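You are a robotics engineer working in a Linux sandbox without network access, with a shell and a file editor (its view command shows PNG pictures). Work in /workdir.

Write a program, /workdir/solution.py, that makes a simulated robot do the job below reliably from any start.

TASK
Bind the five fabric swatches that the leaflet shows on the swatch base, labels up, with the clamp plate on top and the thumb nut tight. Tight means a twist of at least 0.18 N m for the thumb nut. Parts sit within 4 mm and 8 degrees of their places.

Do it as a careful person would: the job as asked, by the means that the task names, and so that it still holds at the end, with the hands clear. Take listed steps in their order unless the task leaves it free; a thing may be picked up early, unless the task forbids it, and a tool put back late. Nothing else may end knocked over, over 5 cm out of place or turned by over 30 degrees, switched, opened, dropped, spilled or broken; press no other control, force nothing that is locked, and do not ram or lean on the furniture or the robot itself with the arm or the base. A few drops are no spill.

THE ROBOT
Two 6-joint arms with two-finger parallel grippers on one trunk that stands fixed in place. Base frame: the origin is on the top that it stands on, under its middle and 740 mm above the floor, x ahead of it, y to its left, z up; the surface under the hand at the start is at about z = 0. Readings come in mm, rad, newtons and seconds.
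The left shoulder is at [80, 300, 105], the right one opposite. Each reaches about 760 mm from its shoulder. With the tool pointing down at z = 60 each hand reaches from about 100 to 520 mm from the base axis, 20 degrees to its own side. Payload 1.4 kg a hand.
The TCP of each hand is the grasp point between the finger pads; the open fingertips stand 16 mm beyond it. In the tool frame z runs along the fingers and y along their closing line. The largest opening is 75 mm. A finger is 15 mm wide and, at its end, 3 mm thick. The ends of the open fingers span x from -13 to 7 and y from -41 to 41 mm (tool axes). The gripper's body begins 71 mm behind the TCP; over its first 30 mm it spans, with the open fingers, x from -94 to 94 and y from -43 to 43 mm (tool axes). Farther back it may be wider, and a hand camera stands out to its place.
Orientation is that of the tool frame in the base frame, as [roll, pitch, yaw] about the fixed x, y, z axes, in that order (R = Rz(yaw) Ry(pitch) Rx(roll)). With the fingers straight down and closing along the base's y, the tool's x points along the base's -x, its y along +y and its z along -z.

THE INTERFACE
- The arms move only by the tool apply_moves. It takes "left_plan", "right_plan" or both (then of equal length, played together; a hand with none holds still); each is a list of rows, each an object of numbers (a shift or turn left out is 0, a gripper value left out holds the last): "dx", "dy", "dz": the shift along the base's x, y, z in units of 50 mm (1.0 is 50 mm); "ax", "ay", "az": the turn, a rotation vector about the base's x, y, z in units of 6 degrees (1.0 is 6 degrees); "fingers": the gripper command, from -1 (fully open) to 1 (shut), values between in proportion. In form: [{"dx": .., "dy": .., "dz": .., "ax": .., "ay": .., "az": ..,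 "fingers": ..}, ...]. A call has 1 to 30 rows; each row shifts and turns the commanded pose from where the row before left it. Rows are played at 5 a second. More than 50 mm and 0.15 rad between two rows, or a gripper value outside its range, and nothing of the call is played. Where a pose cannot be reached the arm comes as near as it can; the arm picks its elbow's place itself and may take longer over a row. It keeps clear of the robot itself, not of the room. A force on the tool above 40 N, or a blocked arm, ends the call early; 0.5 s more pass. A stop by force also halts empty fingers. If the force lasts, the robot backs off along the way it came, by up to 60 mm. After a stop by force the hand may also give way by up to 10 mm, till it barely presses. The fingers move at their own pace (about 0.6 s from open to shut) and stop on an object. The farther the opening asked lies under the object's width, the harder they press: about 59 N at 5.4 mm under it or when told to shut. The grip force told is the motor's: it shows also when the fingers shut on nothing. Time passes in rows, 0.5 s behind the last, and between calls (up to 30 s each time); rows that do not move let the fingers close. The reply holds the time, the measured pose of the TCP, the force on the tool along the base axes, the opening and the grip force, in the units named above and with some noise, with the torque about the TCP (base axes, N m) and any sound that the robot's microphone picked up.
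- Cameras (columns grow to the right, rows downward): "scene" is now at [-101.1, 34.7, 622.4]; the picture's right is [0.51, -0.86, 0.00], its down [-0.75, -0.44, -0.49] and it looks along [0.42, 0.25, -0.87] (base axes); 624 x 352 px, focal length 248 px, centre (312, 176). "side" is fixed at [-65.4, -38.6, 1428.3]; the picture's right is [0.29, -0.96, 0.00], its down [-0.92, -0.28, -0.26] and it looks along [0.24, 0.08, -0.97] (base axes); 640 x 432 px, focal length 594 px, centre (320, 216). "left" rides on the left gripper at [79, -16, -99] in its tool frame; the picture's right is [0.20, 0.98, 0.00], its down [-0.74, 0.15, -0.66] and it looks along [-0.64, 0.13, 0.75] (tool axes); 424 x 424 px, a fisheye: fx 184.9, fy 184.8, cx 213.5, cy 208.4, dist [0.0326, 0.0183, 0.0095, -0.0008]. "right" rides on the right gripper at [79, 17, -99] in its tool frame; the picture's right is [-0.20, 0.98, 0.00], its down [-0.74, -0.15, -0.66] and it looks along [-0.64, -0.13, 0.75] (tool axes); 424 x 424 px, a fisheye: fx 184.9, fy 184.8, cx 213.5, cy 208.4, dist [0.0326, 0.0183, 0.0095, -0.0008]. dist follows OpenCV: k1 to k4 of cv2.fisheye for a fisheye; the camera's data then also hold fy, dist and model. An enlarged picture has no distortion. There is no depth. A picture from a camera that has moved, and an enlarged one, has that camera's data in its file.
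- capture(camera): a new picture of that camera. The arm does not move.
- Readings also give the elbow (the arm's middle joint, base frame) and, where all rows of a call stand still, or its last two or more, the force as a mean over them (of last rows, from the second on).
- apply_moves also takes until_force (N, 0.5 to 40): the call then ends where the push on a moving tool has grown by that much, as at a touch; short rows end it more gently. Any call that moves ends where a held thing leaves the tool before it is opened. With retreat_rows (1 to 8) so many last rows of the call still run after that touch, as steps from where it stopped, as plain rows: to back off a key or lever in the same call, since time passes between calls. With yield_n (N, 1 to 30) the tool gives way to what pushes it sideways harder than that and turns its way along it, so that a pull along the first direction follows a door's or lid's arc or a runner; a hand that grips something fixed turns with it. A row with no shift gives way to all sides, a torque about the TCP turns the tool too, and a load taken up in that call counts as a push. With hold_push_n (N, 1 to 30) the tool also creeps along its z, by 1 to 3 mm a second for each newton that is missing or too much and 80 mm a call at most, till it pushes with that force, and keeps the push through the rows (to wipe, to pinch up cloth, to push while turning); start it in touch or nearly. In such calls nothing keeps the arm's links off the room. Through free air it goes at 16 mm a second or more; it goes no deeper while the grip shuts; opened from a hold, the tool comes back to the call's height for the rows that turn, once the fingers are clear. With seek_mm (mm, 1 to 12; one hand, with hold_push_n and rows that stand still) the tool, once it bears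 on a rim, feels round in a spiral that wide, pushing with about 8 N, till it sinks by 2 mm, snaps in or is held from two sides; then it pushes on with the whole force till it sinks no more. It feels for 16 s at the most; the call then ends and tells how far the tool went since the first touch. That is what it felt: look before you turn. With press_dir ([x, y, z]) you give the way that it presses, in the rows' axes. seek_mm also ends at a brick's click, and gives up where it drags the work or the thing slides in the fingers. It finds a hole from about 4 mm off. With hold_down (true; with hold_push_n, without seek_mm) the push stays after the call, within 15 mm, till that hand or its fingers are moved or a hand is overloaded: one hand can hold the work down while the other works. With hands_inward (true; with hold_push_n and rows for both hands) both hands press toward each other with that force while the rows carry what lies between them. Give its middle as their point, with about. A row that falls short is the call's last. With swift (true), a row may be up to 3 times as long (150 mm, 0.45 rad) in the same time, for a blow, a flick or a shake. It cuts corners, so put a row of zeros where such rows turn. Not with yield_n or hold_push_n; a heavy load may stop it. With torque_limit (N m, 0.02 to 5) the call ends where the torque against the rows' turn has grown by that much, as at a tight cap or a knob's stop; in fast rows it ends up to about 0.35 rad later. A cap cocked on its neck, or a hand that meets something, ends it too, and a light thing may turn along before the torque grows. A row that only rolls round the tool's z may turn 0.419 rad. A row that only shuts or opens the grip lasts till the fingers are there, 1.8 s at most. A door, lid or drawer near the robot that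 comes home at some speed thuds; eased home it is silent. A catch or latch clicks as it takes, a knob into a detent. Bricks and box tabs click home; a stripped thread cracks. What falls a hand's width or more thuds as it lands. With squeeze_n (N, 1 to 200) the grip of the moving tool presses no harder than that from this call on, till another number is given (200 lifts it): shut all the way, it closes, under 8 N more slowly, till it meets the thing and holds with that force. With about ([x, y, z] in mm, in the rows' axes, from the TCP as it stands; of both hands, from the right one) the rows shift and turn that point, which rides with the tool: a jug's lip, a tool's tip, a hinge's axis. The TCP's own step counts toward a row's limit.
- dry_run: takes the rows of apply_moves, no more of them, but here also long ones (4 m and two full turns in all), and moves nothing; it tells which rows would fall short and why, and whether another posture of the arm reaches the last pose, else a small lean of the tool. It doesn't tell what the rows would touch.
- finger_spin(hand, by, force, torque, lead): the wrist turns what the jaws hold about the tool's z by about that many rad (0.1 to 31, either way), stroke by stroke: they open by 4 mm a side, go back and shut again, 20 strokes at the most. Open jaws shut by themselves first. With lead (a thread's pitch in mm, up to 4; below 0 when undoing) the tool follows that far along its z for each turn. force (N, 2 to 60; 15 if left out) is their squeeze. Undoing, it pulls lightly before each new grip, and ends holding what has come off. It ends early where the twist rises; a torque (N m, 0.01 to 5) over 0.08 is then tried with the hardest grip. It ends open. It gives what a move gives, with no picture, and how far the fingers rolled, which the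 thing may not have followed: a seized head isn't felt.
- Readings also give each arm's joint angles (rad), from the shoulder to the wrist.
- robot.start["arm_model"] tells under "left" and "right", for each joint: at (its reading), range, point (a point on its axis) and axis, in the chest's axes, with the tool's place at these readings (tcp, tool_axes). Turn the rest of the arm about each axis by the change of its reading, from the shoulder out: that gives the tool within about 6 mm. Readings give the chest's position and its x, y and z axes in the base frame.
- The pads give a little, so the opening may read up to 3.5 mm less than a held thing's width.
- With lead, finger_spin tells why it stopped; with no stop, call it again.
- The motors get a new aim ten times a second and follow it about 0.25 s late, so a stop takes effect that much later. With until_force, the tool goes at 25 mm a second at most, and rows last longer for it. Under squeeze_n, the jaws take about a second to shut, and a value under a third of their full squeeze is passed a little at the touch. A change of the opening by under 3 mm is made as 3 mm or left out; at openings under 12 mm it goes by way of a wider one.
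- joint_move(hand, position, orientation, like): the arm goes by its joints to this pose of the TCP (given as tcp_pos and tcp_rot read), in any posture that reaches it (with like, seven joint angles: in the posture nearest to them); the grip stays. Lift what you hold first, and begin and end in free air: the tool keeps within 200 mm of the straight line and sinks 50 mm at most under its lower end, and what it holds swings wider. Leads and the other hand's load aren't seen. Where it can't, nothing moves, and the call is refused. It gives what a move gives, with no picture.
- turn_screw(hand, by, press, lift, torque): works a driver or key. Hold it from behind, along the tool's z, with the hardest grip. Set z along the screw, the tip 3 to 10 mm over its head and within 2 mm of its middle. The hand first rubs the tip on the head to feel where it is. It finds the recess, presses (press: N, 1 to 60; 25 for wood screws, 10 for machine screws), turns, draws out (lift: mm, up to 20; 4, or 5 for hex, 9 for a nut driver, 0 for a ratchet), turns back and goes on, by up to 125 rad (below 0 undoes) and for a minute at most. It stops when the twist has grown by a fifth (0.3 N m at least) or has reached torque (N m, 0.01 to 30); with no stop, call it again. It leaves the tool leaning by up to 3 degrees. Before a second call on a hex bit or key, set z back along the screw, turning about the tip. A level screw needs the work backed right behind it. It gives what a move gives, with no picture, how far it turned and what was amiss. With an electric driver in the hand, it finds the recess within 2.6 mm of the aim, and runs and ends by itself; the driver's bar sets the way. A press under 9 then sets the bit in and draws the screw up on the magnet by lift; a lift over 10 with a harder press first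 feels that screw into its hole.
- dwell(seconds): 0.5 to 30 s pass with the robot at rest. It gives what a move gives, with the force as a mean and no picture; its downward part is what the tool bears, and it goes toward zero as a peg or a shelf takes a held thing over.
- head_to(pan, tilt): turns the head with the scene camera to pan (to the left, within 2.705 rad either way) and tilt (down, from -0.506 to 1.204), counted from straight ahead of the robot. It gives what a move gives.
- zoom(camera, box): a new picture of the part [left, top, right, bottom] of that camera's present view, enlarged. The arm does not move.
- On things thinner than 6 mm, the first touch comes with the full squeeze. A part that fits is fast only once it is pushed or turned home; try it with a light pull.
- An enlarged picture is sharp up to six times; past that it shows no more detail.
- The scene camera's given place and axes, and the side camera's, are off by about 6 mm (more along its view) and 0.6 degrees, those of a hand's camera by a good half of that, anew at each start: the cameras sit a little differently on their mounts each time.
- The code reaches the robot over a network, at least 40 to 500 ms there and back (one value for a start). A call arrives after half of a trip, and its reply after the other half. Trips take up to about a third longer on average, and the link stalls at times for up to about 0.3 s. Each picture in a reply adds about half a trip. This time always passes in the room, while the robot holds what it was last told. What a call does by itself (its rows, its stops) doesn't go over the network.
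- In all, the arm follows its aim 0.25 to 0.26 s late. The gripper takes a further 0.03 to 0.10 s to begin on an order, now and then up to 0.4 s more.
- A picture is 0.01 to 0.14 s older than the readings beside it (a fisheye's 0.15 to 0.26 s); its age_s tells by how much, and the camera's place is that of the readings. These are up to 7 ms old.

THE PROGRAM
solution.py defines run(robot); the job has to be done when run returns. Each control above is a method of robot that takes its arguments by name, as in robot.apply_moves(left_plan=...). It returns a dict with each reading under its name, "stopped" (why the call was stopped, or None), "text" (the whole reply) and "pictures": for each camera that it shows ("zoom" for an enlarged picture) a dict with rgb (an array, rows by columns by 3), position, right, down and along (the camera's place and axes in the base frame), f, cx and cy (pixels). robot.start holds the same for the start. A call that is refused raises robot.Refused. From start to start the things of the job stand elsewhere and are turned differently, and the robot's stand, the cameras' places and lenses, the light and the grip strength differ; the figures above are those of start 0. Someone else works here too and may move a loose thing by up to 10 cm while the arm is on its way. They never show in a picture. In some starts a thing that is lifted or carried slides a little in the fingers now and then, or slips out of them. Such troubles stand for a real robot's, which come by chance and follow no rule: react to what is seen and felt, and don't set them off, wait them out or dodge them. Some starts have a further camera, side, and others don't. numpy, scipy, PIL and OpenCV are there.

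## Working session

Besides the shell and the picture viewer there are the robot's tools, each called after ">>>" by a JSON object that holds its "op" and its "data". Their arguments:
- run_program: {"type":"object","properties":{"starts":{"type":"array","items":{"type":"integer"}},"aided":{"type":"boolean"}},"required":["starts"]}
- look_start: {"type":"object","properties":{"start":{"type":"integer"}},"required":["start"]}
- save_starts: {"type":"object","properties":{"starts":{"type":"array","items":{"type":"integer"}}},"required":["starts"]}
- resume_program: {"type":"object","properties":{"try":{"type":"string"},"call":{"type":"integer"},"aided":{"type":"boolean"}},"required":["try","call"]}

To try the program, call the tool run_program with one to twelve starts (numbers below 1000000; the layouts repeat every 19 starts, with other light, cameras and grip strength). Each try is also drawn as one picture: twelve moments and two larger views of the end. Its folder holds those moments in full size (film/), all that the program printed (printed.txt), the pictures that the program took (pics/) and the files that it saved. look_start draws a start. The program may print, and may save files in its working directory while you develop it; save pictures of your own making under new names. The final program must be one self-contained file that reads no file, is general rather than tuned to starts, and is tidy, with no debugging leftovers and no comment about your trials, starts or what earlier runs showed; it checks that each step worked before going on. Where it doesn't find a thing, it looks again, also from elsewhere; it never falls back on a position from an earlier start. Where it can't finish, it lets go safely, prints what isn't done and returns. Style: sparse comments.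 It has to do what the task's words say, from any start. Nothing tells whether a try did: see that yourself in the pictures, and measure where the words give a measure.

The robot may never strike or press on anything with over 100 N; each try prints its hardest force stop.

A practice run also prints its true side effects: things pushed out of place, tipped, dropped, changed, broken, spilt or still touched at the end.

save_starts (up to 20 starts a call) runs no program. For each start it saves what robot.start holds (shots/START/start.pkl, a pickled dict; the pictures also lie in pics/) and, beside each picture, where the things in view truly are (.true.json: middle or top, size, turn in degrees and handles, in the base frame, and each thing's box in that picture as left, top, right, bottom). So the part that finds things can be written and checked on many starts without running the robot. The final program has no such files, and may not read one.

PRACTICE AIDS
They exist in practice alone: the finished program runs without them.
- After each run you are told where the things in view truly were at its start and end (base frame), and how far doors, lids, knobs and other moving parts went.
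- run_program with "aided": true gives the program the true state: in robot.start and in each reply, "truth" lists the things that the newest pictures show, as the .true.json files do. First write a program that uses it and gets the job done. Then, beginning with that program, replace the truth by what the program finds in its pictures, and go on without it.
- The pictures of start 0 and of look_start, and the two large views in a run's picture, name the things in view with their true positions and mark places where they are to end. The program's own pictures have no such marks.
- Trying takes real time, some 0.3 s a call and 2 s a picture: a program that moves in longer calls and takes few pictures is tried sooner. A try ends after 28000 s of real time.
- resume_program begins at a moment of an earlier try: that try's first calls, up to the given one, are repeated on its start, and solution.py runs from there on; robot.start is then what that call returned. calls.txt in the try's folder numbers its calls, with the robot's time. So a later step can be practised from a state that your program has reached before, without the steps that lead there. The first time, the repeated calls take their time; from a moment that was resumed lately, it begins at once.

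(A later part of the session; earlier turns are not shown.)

```bash
cd /workdir; cat src/e_body.py src/f_plan.py
```

```text
# ---------------------------------------------------------------- moving and looking

class Body:
    """Leads the arms and takes pictures. Goals are true poses; the world turns them into poses as read."""

    def __init__(self, robot, world):
        self.robot, self.world, self.read = robot, world, {}
        self.note(robot.start)
        self.aim = dict(self.read)
        self.trim = np.zeros(3)
        self.whole = {}

    def note(self, reply):
        self.reply = reply
        for hand in SIDE:
            turn = Rotation.from_euler("xyz", reply[hand + "_tcp_rot"]).as_matrix()
            self.read[hand] = pose(reply[hand + "_tcp_pos"], turn)
            q, exact = np.delete(reply[hand + "_joint angles"], 2), inverse(hand, self.read[hand])
            self.world.q[hand] = exact if abs(exact - q).max() < 0.01 else q
            self.world.width[hand] = reply[hand + "_width"]

    def play(self, paths, rest=2, **options):
        """Leads each hand's aim through its list of poses as read. Returns why it was stopped, if it was."""
        length = max(map(len, paths.values())) + rest
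        plans = {}
        for hand, path in paths.items():
            path = [self.aim[hand]] + path
            path += path[-1:] * (length + 1 - len(path))
            steps = [np.r_[(B[:3, 3] - A[:3, 3]) / 50, rotvec(B @ inv(A)) / (6 * DEG)] for A, B in zip(path, path[1:])]
            plans[hand + "_plan"] = [dict(zip(("dx", "dy", "dz", "ax", "ay", "az"), step.round(5).tolist())) for step in steps]
        for k in range(0, length, 30):
            self.note(self.robot.apply_moves(**{key: rows[k:k + 30] for key, rows in plans.items()}, **options))
            if self.reply["stopped"]:
                self.aim.update({hand: self.read[hand] for hand in paths})
                return self.reply["stopped"]
            self.aim.update({hand: path[min(k + 30, len(path)) - 1] for hand, path in paths.items()})
        return None

    def move(self, paths, rest=2):
        stopped = self.play(paths, rest)
        if stopped:
            raise Failed(stopped)

    def as_read(self, hand, T):
        q = self.world.joints(hand, T)
        if not np.isfinite(q).all():
            raise Failed("a pose is out of reach")
        return forward(hand, q)

    def straight(self, hand, goal, step):
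        start = self.aim[hand]
        n = math.ceil(max(norm(goal[:3, 3] - start[:3, 3]) / step, norm(rotvec(goal @ inv(start))) / min(0.12, 0.012 * step), 1))
        return [between(start, goal, (k + 1) / n) for k in range(n)]

    def line(self, hand, T, step=12, rest=2):
        self.move({hand: self.straight(hand, shifted(self.as_read(hand, T), self.trim), step)}, rest)

    def swing(self, hand, route, step=32):
        """Poses as read along straight lines between the route's joint angles."""
        path = []
        for a, b in zip(route, route[1:]):
            fine = forward(hand, np.linspace(a, b, 41))
            shift = norm(np.diff(fine[:, :3, 3], axis=0)).max() * 40
            n = math.ceil(max(shift / step, norm(rotvec(fine[1] @ inv(fine[0]))) * 40 / (0.0038 * step), 1))
            path += list(forward(hand, np.linspace(a, b, n + 1)[1:]))
        return self.straight(hand, path[0], 45) + path[1:]

    def follow(self, hand, route):
        """Goes through free air along a route, and makes up for any shortfall at its end."""
        goal, self.trim = forward(hand, route[-1]), np.zeros(3)
        self.move({hand: self.swing(hand, route)}, 3)
        for _ in range(2):
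            if norm(self.read[hand][:3, 3] - goal[:3, 3]) < 6 and norm(rotvec(goal @ inv(self.read[hand]))) < 2.5 * DEG:
                return
            self.aim[hand] = self.read[hand]
            self.move({hand: self.straight(hand, goal, 15)}, 3)
        if norm(self.read[hand][:3, 3] - goal[:3, 3]) > 10:
            raise Failed("the arm falls short")

    def steer(self, hand, goal, heights, point):
        """Comes down toward a goal by those heights over it and trims out the sticky joints' lag at a point of the tool.

        Returns what is left of the error; it ends early where something holds the tool up.
        """
        for k, height in enumerate(heights):
            self.line(hand, shifted(goal, (0, 0, height)), 5, 0)
            error = apply(goal, point) + (0, 0, height) - apply(self.world.tool(hand), point)
            if error[2] < -5.5:
                break
            if 0 < k < len(heights) - 1:
                self.trim = np.clip(self.trim + error * (0.7, 0.7, 0.5), -8, 8)
        return error

    def fingers(self, hand, width, **options):
        row = {"fingers": float(np.clip(1 - 2 * width / OPEN, -1, 1))}
        self.note(self.robot.apply_moves(**{hand + "_plan": [row, {}]}, **options))
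        return self.world.width[hand]

    def wait(self, seconds):
        self.note(self.robot.dwell(seconds=seconds))

    def view(self, camera, window=None):
        if window is None:
            picture = self.whole[camera] = self.robot.capture(camera=camera)["pictures"][camera]
        else:
            picture = self.robot.zoom(camera=camera, box=[int(v) for v in window])["pictures"]["zoom"]
        return View(camera, picture, self.world.q, self.world.width)

    def close_up(self, hand, points, least=70):
        """An enlarged picture of some points, from the hand's camera."""
        view = View(hand, self.whole[hand], self.world.q, self.world.width)
        view.q = dict(self.world.q)
        pixels = np.clip(view.project(apply(inv(self.world.eye(view)), points)), 0, view.size)
        half = min(max(least / 2, np.ptp(pixels, axis=0).max() / 2 + 8), 120)
        middle = np.clip((pixels.max(0) + pixels.min(0)) / 2, half, view.size - half)
        return self.view(hand, [*middle - half, *middle + half])


# ---------------------------------------------------------------- planning

HOVER = 55.0
LEAST_SLACK = 0.05
PARK = np.array([-1.4, 0, 1.68, 1.46, 1.57, 0])
SPOTS = np.array([flat(*spot) for spot in np.random.default_rng(2).uniform((60, -390, -math.pi), (480, 390, math.pi), (7000, 3))])


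def grip(x, yaw, tilt, floor):
    """The tool's pose in a thing's frame, with the pads about at x and the fingertips just over that height."""
    T = hand_pose((0, 0, 0), yaw, tilt * DEG)
    lowest = apply(T, FINGERS[1][0].skin)[:, 2].min()
    pads = apply(T, (0, 0, 11.0))
    return shifted(T, (x - pads[0], -pads[1], floor - lowest))


def grips(name):
    """All ways to hold a part, what each costs, and which of them can set it on the posts."""
    if name == "nut":
        ways = [(0, yaw, tilt) for yaw in np.arange(0, 360, 20) * DEG for tilt in (0, 18, -18, 33, -33)]
    else:
        end = THINGS[name].hi[0]
        places = [15] + ([-5, 35] if name == "plate" else [-5, *np.linspace(45, end - 20, int(end / 45))])
        ways = [(x, yaw, tilt) for x in places for yaw in (0, math.pi) for tilt in (0, 12, -12, 24, -24, 35, -35)]
    x, _, tilt = np.array(ways).T
    binding = tilt == 0 if name == "nut" else (x == 15) & (abs(tilt) < 30)
    return np.array([grip(*way, 1.0 if name == "nut" else 0.0) for way in ways]), 0.004 * abs(tilt), binding


def handles(count):
    """Ways to hold the base with that many parts on it: by both posts, or by the parts."""
    if count < 2:
        return [grip(15, s * math.pi / 2, tilt, BASE_TOP + 16) for tilt in (0, 12, -12, 24, -24, 35, -35, 45) for s in (1, -1)]
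    floor = BASE_TOP + max(2, THICK * (count - 2.5))
    return [grip(15, yaw, tilt, floor) for tilt in (0, 12, -12, 24, -24, 35, -35, 45) for yaw in (0, math.pi)]


def seats(name):
    """The turns that leave a part as it is."""
    if name == "nut":
        return [flat(0, 0, yaw) for yaw in np.arange(0, 360, 20) * DEG]
    return [np.eye(4)] + [flat(30, 0, math.pi)] * (name == "plate")


def level(name):
    """The height of a part's underside in the finished stack."""
    return BASE_TOP + THICK * (ORDER + ["nut"]).index(name)


def aside(name, hand, G):
    """Where a part is held, in the base's frame, for the camera to see its holes and the posts together."""
    eye = (G @ LENS[hand])[:3, 3]
    if name == "nut":
        return (G[:3, :3] @ (0, 24 * SIDE[hand], 0)) * (1, 1, 0) + (0, 0, 97)
    return np.array([-10, -48 * np.sign(eye[1]), 97])


class Planner:
    """Finds grips, places and routes that the arms reach without touching anything else."""

    def __init__(self, world):
        self.world, self.random = world, np.random.default_rng(1)
        self.barred = []

    def obstacles(self, ignore=()):
        world = self.world
        solids = FOOT_PLATES + PEDESTALS + MAST + [hull(apply(world.leaflet, LEAFLET)) - (0, 0, 0, 12)]
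        return solids + [solid for name in world.known() if name not in ignore and world.holder[name] not in SIDE
                         for solid in world.solids(name)]

    def clearance(self, hand, q, width, solids, load=None):
        """For each set of joint angles, how far the arm and its load stay from the solids, and how high over the table."""
        shapes = self.world.arm_shapes(hand, q, width)
        if load is not None:
            shapes.append((THINGS[load[0]].shape, shapes[-1][1] @ load[1]))
        points = np.concatenate([apply(T, shape.skin) for shape, T in shapes[2:]], -2)
        gap = np.full(len(q), 50.0)
        for solid in solids:
            near = distance(solid, points[:, ::12]).min(-1) < 130
            if near.any():
                gap[near] = np.minimum(gap[near], distance(solid, points[near]).min(-1))
        outer = np.concatenate([apply(T, shape.skin) for shape, T in shapes[4:]], -2)
        for shape, T in shapes[:2]:
            local = apply(np.linalg.inv(T), outer)
            gap = np.minimum(gap, distance(shape.solid, local).min(-1) + 12)
        return gap, points[..., 2].min(-1)

    def quality(self, hand, poses):
        """How easily the arm takes all the poses along the first axis; below zero where it does not."""
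        return np.minimum(slack(self.world.joints(hand, np.asarray(poses))).min(0), 0.3) - LEAST_SLACK

    def opening(self, hand, T, ignore):
        """The opening with which the hand can come down to T, or None."""
        if any(hand == other and norm(T[:3, 3] - B[:3, 3]) < 12 and norm(rotvec(T @ inv(B))) < 0.15 for other, B in self.barred):
            return None
        q, solids = self.world.joints(hand, np.array([shifted(T, (0, 0, z)) for z in (0, 10, 25, HOVER)])), self.obstacles(ignore)
        if slack(q).min() > 0:
            for width, margin in ((OPEN, 4), (50 if "nut" in ignore or "base" in ignore and len(ignore) < 3 else 65, 2)):
                if self.clearance(hand, q, width, solids)[0].min() > margin:
                    return width
        return None

    def route(self, hand, goal):
        """Joint angles to pass on the way to the goal."""
        world, start = self.world, self.world.q[hand]
        name, other = world.held(hand), next(h for h in SIDE if h != hand)
        load = (name, world.own(name)) if name else None
        solids = self.obstacles() + world.arm_solids(other, world.q[other], world.width[other])

        def room(q):
            gap, height = self.clearance(hand, q, world.width[hand], solids, load)
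            return np.minimum(gap, height - 12)

        def length(a, b):
            return norm((a - b) * (330, 300, 250, 150, 150, 70))

        ends = room(np.array([start, goal]))

        def clear(a, b):
            q = np.linspace(a, b, int(length(a, b) / 16) + 2)
            wanted = np.minimum(ends[0] - 3 + length(q, start) / 6, ends[1] - 3 + length(q, goal) / 6)
            return bool((room(q) >= np.minimum(wanted, 16)).all())

        if clear(start, goal):
            return [start, goal]
        vias = start + self.random.uniform(-0.15, 1.15, (1500, 1)) * (goal - start)
        vias += self.random.normal(size=vias.shape) * self.random.uniform(0, 0.7, (1500, 1)) * (0.7, 0.6, 0.5, 0, 0, 1.2)
        vias[:, 3] = np.mean([q[1:4].sum() for q in (start, goal)]) - vias[:, 1] - vias[:, 2]
        vias[:, 3] = np.minimum(vias[:, 3], Q_MAX[3] - 0.06)
        vias = vias[(slack(vias) > 0.04) & (world.tool(hand, vias)[:, 2, 3] > 55)]
        order = np.argsort(length(vias, start) + length(vias, goal))
        vias = vias[order[np.unique((np.linspace(0, 1, 220) ** 2 * (len(order) - 1)).astype(int))]]
        heads, tails = [], []
        for via in vias[room(vias) > 16]:
            ahead, behind = clear(start, via), clear(via, goal)
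            if ahead and behind:
                return [start, via, goal]
            pairs = [(via, tail) for tail in tails] if ahead else [(head, via) for head in heads] if behind else []
            for a, b in sorted(pairs, key=lambda pair: length(*pair))[:2]:
                if clear(a, b):
                    return [start, a, b, goal]
            heads += [via] * ahead
            tails += [via] * behind
        raise Failed("there is no free way for the arm")

    def binding_quality(self, name, hand, G):
        """How easily a part held by the grip G is set on the posts, and how it is best turned for that."""
        base, best = self.world.pose("base"), (-1, None)
        for seat in seats(name):
            stops = [aside(name, hand, seat @ G), (0, 0, 104), (0, 0, level(name))]
            poses = [base @ shifted(seat @ G, stop) for stop in stops]
            best = max(best, (self.quality(hand, poses), seat, poses), key=lambda entry: entry[0])
        if best[0] > 0:
            q, solids = self.world.joints(hand, np.array(best[2])), self.obstacles(["base"] + self.world.stack())
            if self.clearance(hand, q, OPEN, solids, (name, inv(G)))[0].min() < 3:
                return -1, None
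        return best[:2]

    def loose(self):
        return [name for name in ORDER + ["nut"] if self.world.holder.get(name, "lost") is None]

    def spots(self, name, shunned):
        """Poses at which a part may be put down, what they cost, and for each other loose part whether it is in the way."""
        thing, others = THINGS[name], [other for other in self.loose() if other != name]
        poses = SPOTS @ pose(-thing.middle * (1, 1, 0))
        points = apply(poses, thing.footprint)
        inside = (abs(points[..., 1]).max(-1) < 440) & (points[..., 0].min(-1) > 0)
        poses, points = poses[inside], points[inside]

        def gap(solids):
            return np.min([distance(solid, points).min(-1) for solid in solids], 0)

        room = gap(self.obstacles([name] + others) + list(shunned))
        poses, points, room = poses[room > 10], points[room > 10], room[room > 10]
        blocked = {}
        for other in others:
            near = gap(self.world.solids(other))
            blocked[other] = near < 10
            room = np.where(near < 10, room, np.minimum(room, near))
        costs = 0.02 * np.maximum(35 - room, 0) + sum(blocked.values()) * (np.inf if shunned else 1.6)
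        return poses, np.nan_to_num(costs, nan=0.02 * np.maximum(35 - room, 0), posinf=np.inf), blocked

    def carry(self, name, shunned=()):
        """The next carry on a part's way to the posts: part, hand, grip, and the spot to put it (None for the posts).

        It may be a carry that gets another part out of the way. With shunned solids the part is put down clear of them.
        """
        world, now = self.world, self.world.pose(name)
        held = world.holder[name]
        G, tilts, binding = grips(name)
        if held:
            G, tilts, binding = np.vstack([G, [inv(world.own(name))]]), np.r_[tilts, 0], np.r_[binding, False]
        hands, ways = np.repeat(list(SIDE), len(G)), np.vstack([G, G])

        def price(quality):
            return np.where(quality > 0, (2.5 * (0.25 - quality).T + np.tile(tilts, 2)).T, np.inf)

        spots, extra, blocked = self.spots(name, shunned)
        T = np.vstack([spots, [now]]) @ G[:, None]
        costs = price(np.vstack([self.quality(hand, [T, shifted(T, (0, 0, HOVER))]) for hand in SIDE]))
        costs, first = costs[:, :-1], costs[:, -1]
        if held:
            first = np.where((hands == held) & (np.arange(len(ways)) % len(G) == len(G) - 1), 0, np.inf)
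        else:
            for i in np.flatnonzero(first < np.inf):
                first[i] += {None: np.inf, OPEN: 0}.get(self.opening(hands[i], now @ ways[i], [name]), 0.3)
        final = price(np.array([self.binding_quality(name, hand, way)[0] if useful else -1
                                for hand, way, useful in zip(hands, ways, np.tile(binding, 2))]))
        away = 0.0006 * norm(spots[:, :3, 3] - now[:3, 3]) + extra
        for _ in range(400):
            togo = final
            for _ in range(3):
                onward = np.minimum((1 + costs + togo[:, None]).min(0, initial=np.inf), 9 if shunned or held else np.inf)
                togo = np.minimum(final, (costs + onward + extra).min(1, initial=np.inf))
            relays = first[:, None] + costs + away + onward
            i = (first + final).argmin()
            if not shunned and first[i] + final[i] < relays.min(initial=np.inf):
                return name, hands[i], ways[i], None
            if relays.min(initial=np.inf) == np.inf:
                break
            i, j = np.unravel_index(relays.argmin(), relays.shape)
            blockers = [other for other in blocked if blocked[other][j]]
            pair = [i] + [(costs[:, j] + togo).argmin()] * int(onward[j] < 9)
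            bad = [k for k in pair if not self.opening(hands[k], spots[j] @ ways[k], [name] + blockers)]
            costs[bad, j] = np.inf
            if bad:
                extra[j] += 0.05
                away[j] += 0.05
            elif not blockers:
                return name, hands[i], ways[i], spots[j]
            elif not held:
                return self.carry(blockers[0], [placed(THINGS[name].solids[0], spots[j]) - (0, 0, 0, 12)])
            else:
                costs[:, j] = np.inf
        raise Failed(f"no hand can take the {name} part or find room for it")

    def workable(self, T, reach):
        """Whether a hand has room to turn the nut with the base at T."""
        post = apply(T, (0, 0, 100))
        near = any(230 < norm((post - shoulder(hand))[:2]) < reach for hand in SIDE)
        return near and distance(hull(apply(self.world.leaflet, LEAFLET)), post) > 100

    def shift(self):
        """The least shift of the base that makes it workable: hand, grip, goal, the parts in the way, the swept solid."""
        world, thing = self.world, THINGS["base"]
        now, stack = world.pose("base"), world.stack()
        loose = self.loose()
        steps = itertools.product(np.arange(-240, 241, 12), np.arange(-240, 241, 12), np.arange(-36, 37, 9) * DEG)
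        goals = [(math.hypot(x, y) + 130 * abs(turn), flat(now[0, 3] + x, now[1, 3] + y, heading(now) + turn)) for x, y, turn in steps]
        goals = sorted((goal for goal in goals if any(
            240 < norm(goal[1][:2, 3] - shoulder(hand)[:2]) < 376 for hand in SIDE)), key=lambda goal: goal[0])[:2500]
        options = []
        fixed = self.obstacles(["base"] + stack + loose)
        for cost, goal in goals:
            if options and cost > min(option[0] for option in options) + 40:
                break
            path = apply(np.array([between(now, goal, t) for t in np.linspace(0, 1, 9)]), thing.footprint)

            def gaps(solids):
                return np.min([distance(solid, path).min(-1) for solid in solids], 0)

            gap = gaps(fixed)
            if gap.min() < min(14, gap[0] - 1) or gap[-1] < 14 or abs(path[..., 1]).max() > max(450, abs(path[0, :, 1]).max()):
                continue
            blockers = []
            for name in loose:
                gap = gaps(world.solids(name))
                if gap.min() < min(8, gap[0] - 1) or gap[-1] < min(24, gap[0] - 2):
                    blockers.append(name)
            if self.workable(goal, 380):
                options.append((cost + 90 * len(blockers), goal, blockers, path))
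        for _, goal, blockers, path in sorted(options, key=lambda option: option[0]):
            for G, hand in itertools.product(handles(len(stack)), SIDE):
                ends = [T @ G for T in (now, goal)]
                if self.quality(hand, ends + [shifted(T, (0, 0, 62)) for T in ends]) > 0 and all(
                        self.opening(hand, T, ["base"] + stack) for T in ends):
                    swept = path.reshape(-1, 3)
                    return hand, G, goal, blockers, hull(np.vstack([swept - (0, 0, 10), swept + (0, 0, 20)])) - (0, 0, 0, 14)
        raise Failed("the base cannot be brought within reach")
```

```bash
cd /workdir; cat src/g_job.py; cat exp/hook.py tools/bd.sh
```

```text
# ---------------------------------------------------------------- the job

PADS = (0, 0, 11.0)
IN_HAND = spread((2.0, 0.5, 1.5), (1, 2.5, 1))
ON_POSTS = spread((0.45, 0.45, 0.15), (0.1, 0.1, 0.9))
LOOKOUTS = [(0.0, 0.15, 0.0), (0.75, 0.2, 0.6), (-0.5, 0.0, -1.0), (-1.0, -0.15, 0.0), (1.2, 0.0, 0.0), (0.3, 0.35, -0.9),
            (-0.3, 0.35, 0.9), (0.4, -0.3, 1.9), (-0.6, -0.3, -1.9)]


def spiral(k):
    """The k-th of a row of points that fill a disc from its middle."""
    return 1.05 * math.sqrt(k + (k > 0)) * np.array([math.cos(2.4 * k), math.sin(2.4 * k), 0])


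class Job:
    def __init__(self, robot):
        self.world = World()
        self.body = Body(robot, self.world)
        self.planner = Planner(self.world)
        self.bias = {hand: np.zeros(3) for hand in SIDE}
        self.tight = False

    # ------------------------------------------------------------ looking

    def missing(self):
        return [name for name in ["base"] + ORDER + ["nut"] if name not in self.world.holder]

    def study(self, views):
        """Checks the known things against the views and looks for the others. Returns those that were seen."""
        world = self.world
        verdict = world.fit(views, THINGS)
        doubted = {name: world.pose(name) for name in verdict if not verdict[name] and world.holder[name] is None}
        for name in doubted:
            world.forget(name)
        sought = [name for name in THINGS if name not in world.holder]
        if sought:
            TopView(world, views).find()
        seen = [name for name in verdict if verdict[name]] + [name for name in sought if name in world.holder]
        for name, T in doubted.items():
            if name not in seen:
                world.put(name, T)
        return seen

    def look(self, hand):
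        return self.study([self.body.view(hand)])

    def inspect(self, hand, names, points):
        """Measures things closely. Returns whether all of them are about where they were thought to be."""
        world = self.world
        verdict = world.fit([self.body.close_up(hand, points)], names + world.stack() * ("base" in names), names)
        return all(verdict.get(name) for name in names)

    def overview(self):
        """Looks over the table with the head's camera, in enlarged tiles."""
        world, body = self.world, self.body
        body.note(body.robot.head_to(pan=0, tilt=0.95))
        whole = body.view("scene")
        if world.leaflet is None:
            world.leaflet = find_leaflet(world, whole)
        pixels = whole.project(apply(inv(world.eye(whole)), corners((0, -650, 0), (680, 750, 0))))
        lo, hi = np.clip([pixels.min(0), pixels.max(0)], 0, whole.size)
        tile = (hi - lo) / (3, 2)
        starts = [lo + tile * k for k in itertools.product(range(3), range(2))]
        self.study([body.view("scene", [*np.maximum(a - 5, 0), *np.minimum(a + tile + 5, whole.size)]) for a in starts])

    def prepare(self):
        """Finds the fingertips in the hands' pictures and swings both arms out of the head's view."""
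        world, body = self.world, self.body
        for hand in SIDE:
            body.view(hand)
            tips = np.vstack([points for points, _, _ in jaw_edges()])
            if not any(world.fit([body.close_up(hand, apply(world.tool(hand), tips))], [hand]).get(hand) for _ in range(3)):
                print(f"The {hand} fingertips were not made out.")
        body.move({hand: body.swing(hand, [world.q[hand], np.r_[world.q[hand][0], PARK[1:]], PARK]) for hand in SIDE}, 3)

    def search(self):
        """Looks from one place after another until the base and all parts have been found."""
        world = self.world
        free = [hand for hand in SIDE if not world.held(hand)]
        for hand in free:
            self.go(hand, PARK)
        self.overview()
        if world.leaflet is None:
            raise Failed("the leaflet is not to be seen")
        for (turn, lean, roll), hand in itertools.product(LOOKOUTS, free):
            if not self.missing():
                return
            try:
                self.go(hand, np.array([turn, lean, 1.68 - lean, 1.46, 1.57, roll]))
            except Failed:
                continue
            self.look(hand)
        if self.missing():
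            raise Failed("not found: " + ", ".join(self.missing()))

    # ------------------------------------------------------------ moving

    def go(self, hand, q):
        world = self.world
        if abs(world.q[hand] - q).max() < 0.03:
            return
        for other in SIDE:
            if other != hand and q is not PARK and not world.held(other):
                self.go(other, PARK)
        self.body.follow(hand, self.planner.route(hand, q))

    def travel(self, hand, T):
        q = self.world.joints(hand, T)
        if slack(q) < 0:
            raise Failed("a pose is out of reach")
        self.go(hand, q)

    def rise(self, hand, height):
        """Lifts the tool straight up to a height, or as far toward it as the arm can."""
        T = self.world.tool(hand)
        for up in np.arange(height - T[2, 3], 2, -5):
            if slack(self.world.joints(hand, shifted(T, (0, 0, up)))) > 0:
                self.body.trim = np.zeros(3)
                self.body.line(hand, shifted(T, (0, 0, up)), 10)
                return

    def holds(self, hand, name):
        return abs(self.world.width[hand] - (2 * THINGS[name].hi[1] - 1.2)) < 3.5

    # ------------------------------------------------------------ taking and putting down

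    def approach(self, name, hand, G, hover):
        """Brings the open hand round a thing, by the grip G, looking at it twice on the way."""
        world, body = self.world, self.body
        ignore = [name] + world.stack() * (name == "base")
        before = world.pose(name)
        body.fingers(hand, OPEN)
        self.travel(hand, shifted(before @ G, (0, 0, hover)))
        world.loosen(name, LYING)
        seen = name in self.look(hand)
        pads = apply(G, PADS)
        spots = np.clip(pads + corners((-45, -45, -20), (45, 45, 0)), THINGS[name].lo, THINGS[name].hi)
        if not seen and not self.inspect(hand, [name], apply(before, spots)):
            world.forget(name)
            raise Failed(f"the {name} part is not where it was")
        self.keep_turn(name, before)
        if norm((world.pose(name) @ G - before @ G)[:3, 3]) > 30 or abs(wrap(heading(world.pose(name)) - heading(before))) > 0.2:
            raise Failed(f"the {name} part has been moved")
        width = self.planner.opening(hand, world.pose(name) @ G, ignore)
        if not width:
            raise Failed(f"there is no room round the {name} part")
        low = hover if name == "base" else 22
        body.line(hand, shifted(world.pose(name) @ G, (0, 0, low)))
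        world.loosen(name, LYING / 2)
        if not self.inspect(hand, [name], apply(world.pose(name), spots)) and name not in self.look(hand):
            raise Failed(f"the {name} part is not where it was")
        goal = world.pose(name) @ G
        if norm((goal - world.tool(hand))[:2, 3]) > 12:
            raise Failed(f"the {name} part has been moved")
        if width < OPEN:
            body.fingers(hand, width)
        error = body.steer(hand, goal, [low - 4, *np.arange(low - 9, 8, -12), 8, 4, 0], PADS)
        if norm(error) > 4.5:
            self.planner.barred.append((hand, goal))
            raise Failed(f"the hand does not get round the {name} part")

    def keep_turn(self, name, before):
        """Of the turns that leave a part as it is, takes the one nearest to an earlier pose."""
        T = self.world.pose(name)
        seat = min(seats(name), key=lambda seat: abs(wrap(heading(T @ seat) - heading(before))))
        if name == "nut":
            seat = flat(0, 0, heading(before) - heading(T))
        self.world.relabel(name, seat)

    def take(self, name, hand, G):
        world, body = self.world, self.body
        self.approach(name, hand, G, HOVER)
        body.fingers(hand, 0, squeeze_n=200)
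        if not self.holds(hand, name):
            raise Failed(f"the grip missed the {name} part")
        off = inv(world.tool(hand)) @ world.pose(name) @ G
        world.put(name, twist(np.r_[off[:3, 3], rotvec(off)] * (1, 0, 1, 0, 1, 0)) @ inv(G), hand, IN_HAND)
        self.rise(hand, world.tool(hand)[2, 3] + HOVER - 5)
        if not self.holds(hand, name):
            raise Failed(f"the {name} part slipped out")

    def put_down(self, name, hand, spot):
        world, body = self.world, self.body
        goal = spot @ inv(world.own(name))
        self.travel(hand, shifted(goal, (0, 0, HOVER - 10)))
        self.look(hand)
        width = self.planner.opening(hand, goal, [name])
        points = apply(spot, THINGS[name].footprint)
        if not width or min(distance(solid, points).min() for solid in self.planner.obstacles()) < 2:
            raise Failed("the place is no longer free")
        error = body.steer(hand, spot @ inv(world.own(name)), (20, 12, 6, 2, -1), PADS)
        if error[2] < -7:
            self.planner.barred.append((hand, goal))
            raise Failed(f"the {name} part does not come down on the table")
        T = world.pose(name)
        body.fingers(hand, width)
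        world.put(name, flat(T[0, 3], T[1, 3], heading(T)))
        self.rise(hand, goal[2, 3] + HOVER)

    def shift_base(self):
        """Slides the base to where a hand can work over its posts, after clearing its way."""
        world, body = self.world, self.body
        hand, G, goal, blockers, swept = self.planner.shift()
        if blockers:
            return self.carry(blockers[0], [swept])
        self.approach("base", hand, G, 62)
        start = world.pose("base")
        if abs(body.fingers(hand, 0, squeeze_n=200) - (55 if len(world.stack()) > 1 else 36)) > 4:
            raise Failed("the grip missed the base")
        held = inv(start) @ world.tool(hand)
        n = math.ceil(max(norm((goal - start)[:3, 3]) / 6, abs(wrap(heading(goal) - heading(start))) / 0.03, 1))
        try:
            body.move({hand: [shifted(body.as_read(hand, between(start, goal, k / n) @ G), body.trim) for k in range(1, n + 1)]})
        finally:
            T = world.tool(hand) @ inv(held)
            world.put("base", flat(T[0, 3], T[1, 3], heading(T)))
        body.aim[hand] = body.read[hand]
        body.fingers(hand, OPEN)
        self.rise(hand, G[2, 3] + 62)
        self.look(hand)

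    # ------------------------------------------------------------ binding

    def over(self, name, offset, yaw=0.0):
        """The tool's pose that puts a held part at an offset in the base's frame."""
        return self.world.pose("base") @ flat(offset[0], offset[1], yaw, offset[2]) @ inv(self.world.own(name))

    def height(self, name):
        return (inv(self.world.pose("base")) @ self.world.pose(name))[2, 3]

    def post_points(self):
        top = BASE_TOP + THICK * len(self.world.stack())
        return apply(self.world.pose("base"), corners((-25, -34, top - 10), (45, 34, 87)))

    def sight(self, name, hand):
        """Holds the part beside the posts and measures both in one picture."""
        world = self.world
        for attempt in range(5):
            quality, seat = self.planner.binding_quality(name, hand, inv(world.own(name)))
            if quality < -0.03:
                break
            world.relabel(name, inv(seat))
            beside = aside(name, hand, inv(world.own(name))) + (6 * attempt, 0, 0)
            self.travel(hand, self.over(name, beside + (0, 0, 6)))
            before = world.pose("base")
            world.loosen("base", LYING / 2)
            world.loosen(name, IN_HAND * (1 + attempt))
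            if "base" not in self.look(hand) and attempt > 0:
                world.forget("base")
                self.search()
            if norm((world.pose("base") - before)[:3, 3]) > 15:
                continue
            self.body.line(hand, self.over(name, beside), rest=3)
            world.loosen("base", LYING / 4)
            world.loosen(name, IN_HAND / 2)
            holes = apply(world.pose(name), np.clip(corners((-20, -28, 0), (45, 28, 14)), THINGS[name].lo, THINGS[name].hi))
            if self.inspect(hand, ["base", name], np.vstack([self.post_points(), holes])):
                return
        raise Failed(f"the {name} part cannot be lined up with the posts")

    def peck(self, name, hand, offset, yaw=0.0):
        """Lowers the part at an offset from the threaded post and presses lightly. Returns the height that it gets to."""
        body, top = self.body, POSTS[0][1]
        hole, goal = self.world.own(name)[:3, 3], self.over(name, offset + (0, 0, top), yaw)
        for attempt in range(6):
            error = body.steer(hand, goal, (12, 9, 6.5, 4.5, 3) if attempt == 0 else (9, 6.5, 4.5, 3), hole)
            if norm(error[:2]) < 0.45 + 0.07 * attempt:
                break
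            body.trim += 0.7 * error * (1, 1, 0)
        body.line(hand, shifted(goal, (0, 0, -5)), 2, 1)
        return self.height(name)

    def thread(self, name, hand):
        """Gets the part's hole onto the threaded post. Returns the offset at which it went on, or None."""
        self.body.line(hand, self.over(name, (0, 0, 101)))
        blocked = POSTS[0][1] - 1.3
        if name == "nut":
            blocked = self.peck(name, hand, np.array([0, 4.0, 0]))
        for k in range(8):
            offset = self.bias[hand] + spiral(k)
            if self.peck(name, hand, offset) < blocked - 1.3:
                return offset
        self.body.line(hand, self.over(name, (0, 0, 101)))
        return None

    def lower(self, name, hand, offset):
        """Leads a part that is on the threaded post down over the second post to the stack."""
        body, top = self.body, POSTS[1][1]
        hole = self.world.own(name)[:3, 3]
        for turn in np.array([0, 2.5, -2.5, 5, -5, 0, 7.5, -7.5]) * DEG:
            body.line(hand, self.over(name, offset + (0, 0, top + 4), turn), 3, 1)
            body.line(hand, self.over(name, offset + (0, 0, top - 6), turn), 2, 1)
            if self.height(name) < top - 3:
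                break
        else:
            raise Failed(f"the {name} part does not go onto the second post")
        seat = self.over(name, offset + (0, 0, level(name)), turn / 2)
        body.steer(hand, seat, [*np.arange(top - 11 - level(name), 2, -7), 1, -2], hole)
        if self.height(name) > level(name) + 3:
            raise Failed(f"the {name} part sticks on the posts")

    def bind(self, name, hand):
        world, body = self.world, self.body
        for _ in range(3):
            self.sight(name, hand)
            offset = self.thread(name, hand)
            if offset is not None:
                break
        else:
            raise Failed(f"the {name} part does not go onto the post")
        if name == "nut":
            return self.start_nut(hand)
        self.lower(name, hand, offset)
        body.fingers(hand, OPEN)
        world.put(name, pose((0, 0, level(name))), "base", ON_POSTS)
        self.rise(hand, 118)
        world.loosen("base", LYING / 2)
        if not self.inspect(hand, ["base", name], self.post_points()) and name not in self.look(hand):
            world.forget(name)
            raise Failed(f"the {name} part is not seen on the stack")

    def start_nut(self, hand):
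        raise SystemExit

    def carry(self, name, shunned=()):
        name, hand, G, spot = self.planner.carry(name, shunned)
        if not self.world.held(hand):
            self.take(name, hand, G)
        if spot is None:
            self.bind(name, hand)
        else:
            self.put_down(name, hand, spot)

    # ------------------------------------------------------------ the whole

    def todo(self):
        return [name for name in ORDER + ["nut"] if name not in self.world.stack()]

    def step(self):
        world = self.world
        held = [name for name in map(world.held, SIDE) if name]
        if held:
            self.carry(held[0])
        elif self.missing() or world.leaflet is None:
            self.search()
        elif not self.planner.workable(world.pose("base"), 395):
            self.shift_base()
        elif self.todo():
            self.carry(self.todo()[0])
        else:
            self.screw()

    def recover(self):
        """After a failed step: notes what was lost, lets go of what is not carried, and lifts the hands clear."""
        world = self.world
        self.body.wait(0.6)
        for hand in SIDE:
            name = world.held(hand)
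            if name and not self.holds(hand, name):
                world.forget(name)
            if not world.held(hand) and world.width[hand] < 62:
                self.body.fingers(hand, 66)
            self.body.aim[hand] = self.body.read[hand]
            T = world.tool(hand)
            near = "base" in world.holder and norm((T - world.pose("base"))[:2, 3]) < 90
            self.rise(hand, 120 if near else 75)

    def work(self):
        refused = self.body.robot.Refused
        self.prepare()
        failures = 0
        while not self.tight and failures < 25:
            try:
                self.step()
            except (Failed, refused) as trouble:
                print(f"Trying again: {trouble}.")
                failures += 1
                try:
                    self.recover()
                except (Failed, refused):
                    pass


def run(robot):
    Job(robot).work()


# ==== dev hooks
import pickle,time,os,base64,zlib,traceback
np.set_printoptions(precision=2,suppress=True,linewidth=190)
LOG=[];EV=[];ST={'calls':0,'depth':0,'job':None}
def draw(W,view,names):
    im=view.rgb[:,:,::-1].copy();os_=W.outlines(view,[n for n in names if n in W.known() or n in SIDE],W.x)
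    for o,(px,n) in zip(os_,W.traces(os_,W.x)):
        e=view.edge_offsets(px,n,o.signs,2.5)
        for p,ee in zip(px,e): cv2.circle(im,tuple(p.round().astype(int)),1,(0,255,0) if abs(ee)<1.6 else (0,0,255),-1)
    return im
def say(*a):
    j=ST['job'];EV.append('%4d %6.1f %s%s'%(ST['calls'],j.body.reply['time_s'] if j else 0,' '*ST['depth'],' '.join(str(x) for x in a)))
def P3(T): return '(%.1f,%.1f,%.1f|%.1f)'%(*T[:3,3],heading(T)/DEG)
def fmt(a): return P3(a) if isinstance(a,np.ndarray) and a.shape==(4,4) else '..' if isinstance(a,np.ndarray) and a.size>6 or isinstance(a,list) and a and not isinstance(a[0],(str,int,float)) else '%.2f'%a if isinstance(a,float) else str(a)
def trace(cls,name,after=None,before=True):
    f=getattr(cls,name)
    def g(self,*a,**k):
        if before: say(name,*map(fmt,a))
        ST['depth']+=1
        try: r=f(self,*a,**k)
        except Failed as e:
            if not getattr(e,'said',0): say('FAIL',e);e.said=1
            raise
        finally: ST['depth']-=1
        if after: after(self,r,*a,**k)
        return r
    setattr(cls,name,g)
for n in 'search take put_down shift_base bind sight lower recover screw start_nut'.split():
    if hasattr(Job,n): trace(Job,n)
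def rel(W,n):
    T=inv(W.pose('base'))@W.pose(n);return '%s %s'%(T[:3,3],rotvec(T)/DEG)
trace(Job,'peck',lambda s,r,n,h,*a:say('peck',*map(fmt,a),'->',rel(s.world,n),'F',s.body.reply[h+'_contact_force'],'trim',s.body.trim),False)
trace(Job,'approach',lambda s,r,n,h,G,*a:say('round',(inv(s.world.pose(n)@G)@s.world.tool(h))[:3,3],'F',s.body.reply[h+'_contact_force'],'trim',s.body.trim),False)
trace(Body,'fingers',lambda s,r,h,w,**k:say('fingers',w,'->',r,s.reply[h+'_finger_force']) if w<1 else None,False)
trace(Planner,'route',lambda s,r,h,g:say('route',h,len(r),s.world.tool(h,np.array(r))[:,:3,3].round().tolist()) if len(r)>2 else None,False)
trace(Body,'play',lambda s,r,*a,**k:say('STOP',r) if r else None,False)
def keep(W,views,names,tag):
    for v in views: LOG.append(('%d %s'%(ST['calls'],tag),v.camera,None,cv2.imencode('.jpg',draw(W,v,names),[1,88])[1]))
def _study(s,r,views): say('study',views[0].camera,'seen',r,'lost',[n for n in THINGS if n not in s.world.holder]);keep(s.world,views,THINGS,'study')
trace(Job,'study',_study,False)
_fit=World.fit
def fit(self,views,names,needed=()):
    ST['fit']=(views,names);r=_fit(self,views,names,needed);ST['verdict']=r
    if views[0].camera in SIDE and RAW: RAWS.append((ST['calls'],{k:v for k,v in views[0].__dict__.items() if k not in('smooth','tensor')},list(names),list(needed)))
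    if len(names)>8 and not all(r.values()): say('doubt',[n for n in r if not r[n]])
    return r
World.fit=fit;RAW=False;RAWS=[]
def _inspect(s,r,h,names,pts):
    W=s.world;say('inspect',names,r if r else ST['verdict'],*([rel(W,names[1])] if len(names)>1 else []));keep(W,*ST['fit'],'insp '+names[-1]+('' if r else ' BAD'))
trace(Job,'inspect',_inspect,False)
class Counting:
    def __init__(s,r): s.r=r;s.start=r.start;s.Refused=r.Refused
    def __getattr__(s,n):
        f=getattr(s.r,n)
        def g(**k): ST['calls']+=1;return f(**k)
        return g
def snapshot(j): return pickle.dumps(({k:v for k,v in j.world.__dict__.items()},j.body.aim,{c:{k:(v if k!='rgb' else np.zeros(v.shape,np.uint8)) for k,v in p.items()} for c,p in j.body.whole.items()},{k:v for k,v in j.__dict__.items() if k not in('world','body','planner')},ST['calls']))
SNAP={}
_step=Job.step
def step(self): SNAP[ST['calls']]=zlib.compress(snapshot(self));say('== step');return _step(self)
Job.step=step
RESUME=None
def run(robot):
    t0=time.time();j=Job(Counting(robot));ST['job']=j
    if RESUME:
        w,j.body.aim,j.body.whole,d,ST['calls']=pickle.loads(zlib.decompress(base64.b64decode(RESUME)));j.world.__dict__.update(w);j.__dict__.update(d);j.prepare=lambda:None
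    try: (EXPERIMENT(j) if 'EXPERIMENT' in globals() else j.work())
    except SystemExit: pass
    except Exception: say(traceback.format_exc());print(traceback.format_exc()[-700:])
    finally:
        open('events.txt','w').write('\n'.join(EV)+'\n');pickle.dump(LOG,open('log.pkl','wb'));pickle.dump(SNAP,open('snap.pkl','wb'))
        if RAWS: pickle.dump(RAWS,open('raw.pkl','wb'))
        print('END stack',j.world.stack(),'tight',j.tight,'calls',ST['calls'],'pecks',sum(' peck ' in e for e in EV),'real %.0f'%(time.time()-t0))
#!/bin/sh
# bd.sh [exp name|-] [run dir prefix] [call]
cd /workdir; cat src/[a-y]_*.py exp/hook.py > solution.py
if [ -n "$1" ] && [ "$1" != "-" ]; then cat exp/$1.py >> solution.py; fi
if [ -n "$2" ]; then python3 -c "
import pickle,glob,base64
S=pickle.load(open(sorted(glob.glob('runs/*$2*'))[-1]+'/snap.pkl','rb'));print('RESUME=%r'%base64.b64encode(S[$3]))" >> solution.py; fi
python3 -m py_compile solution.py
```

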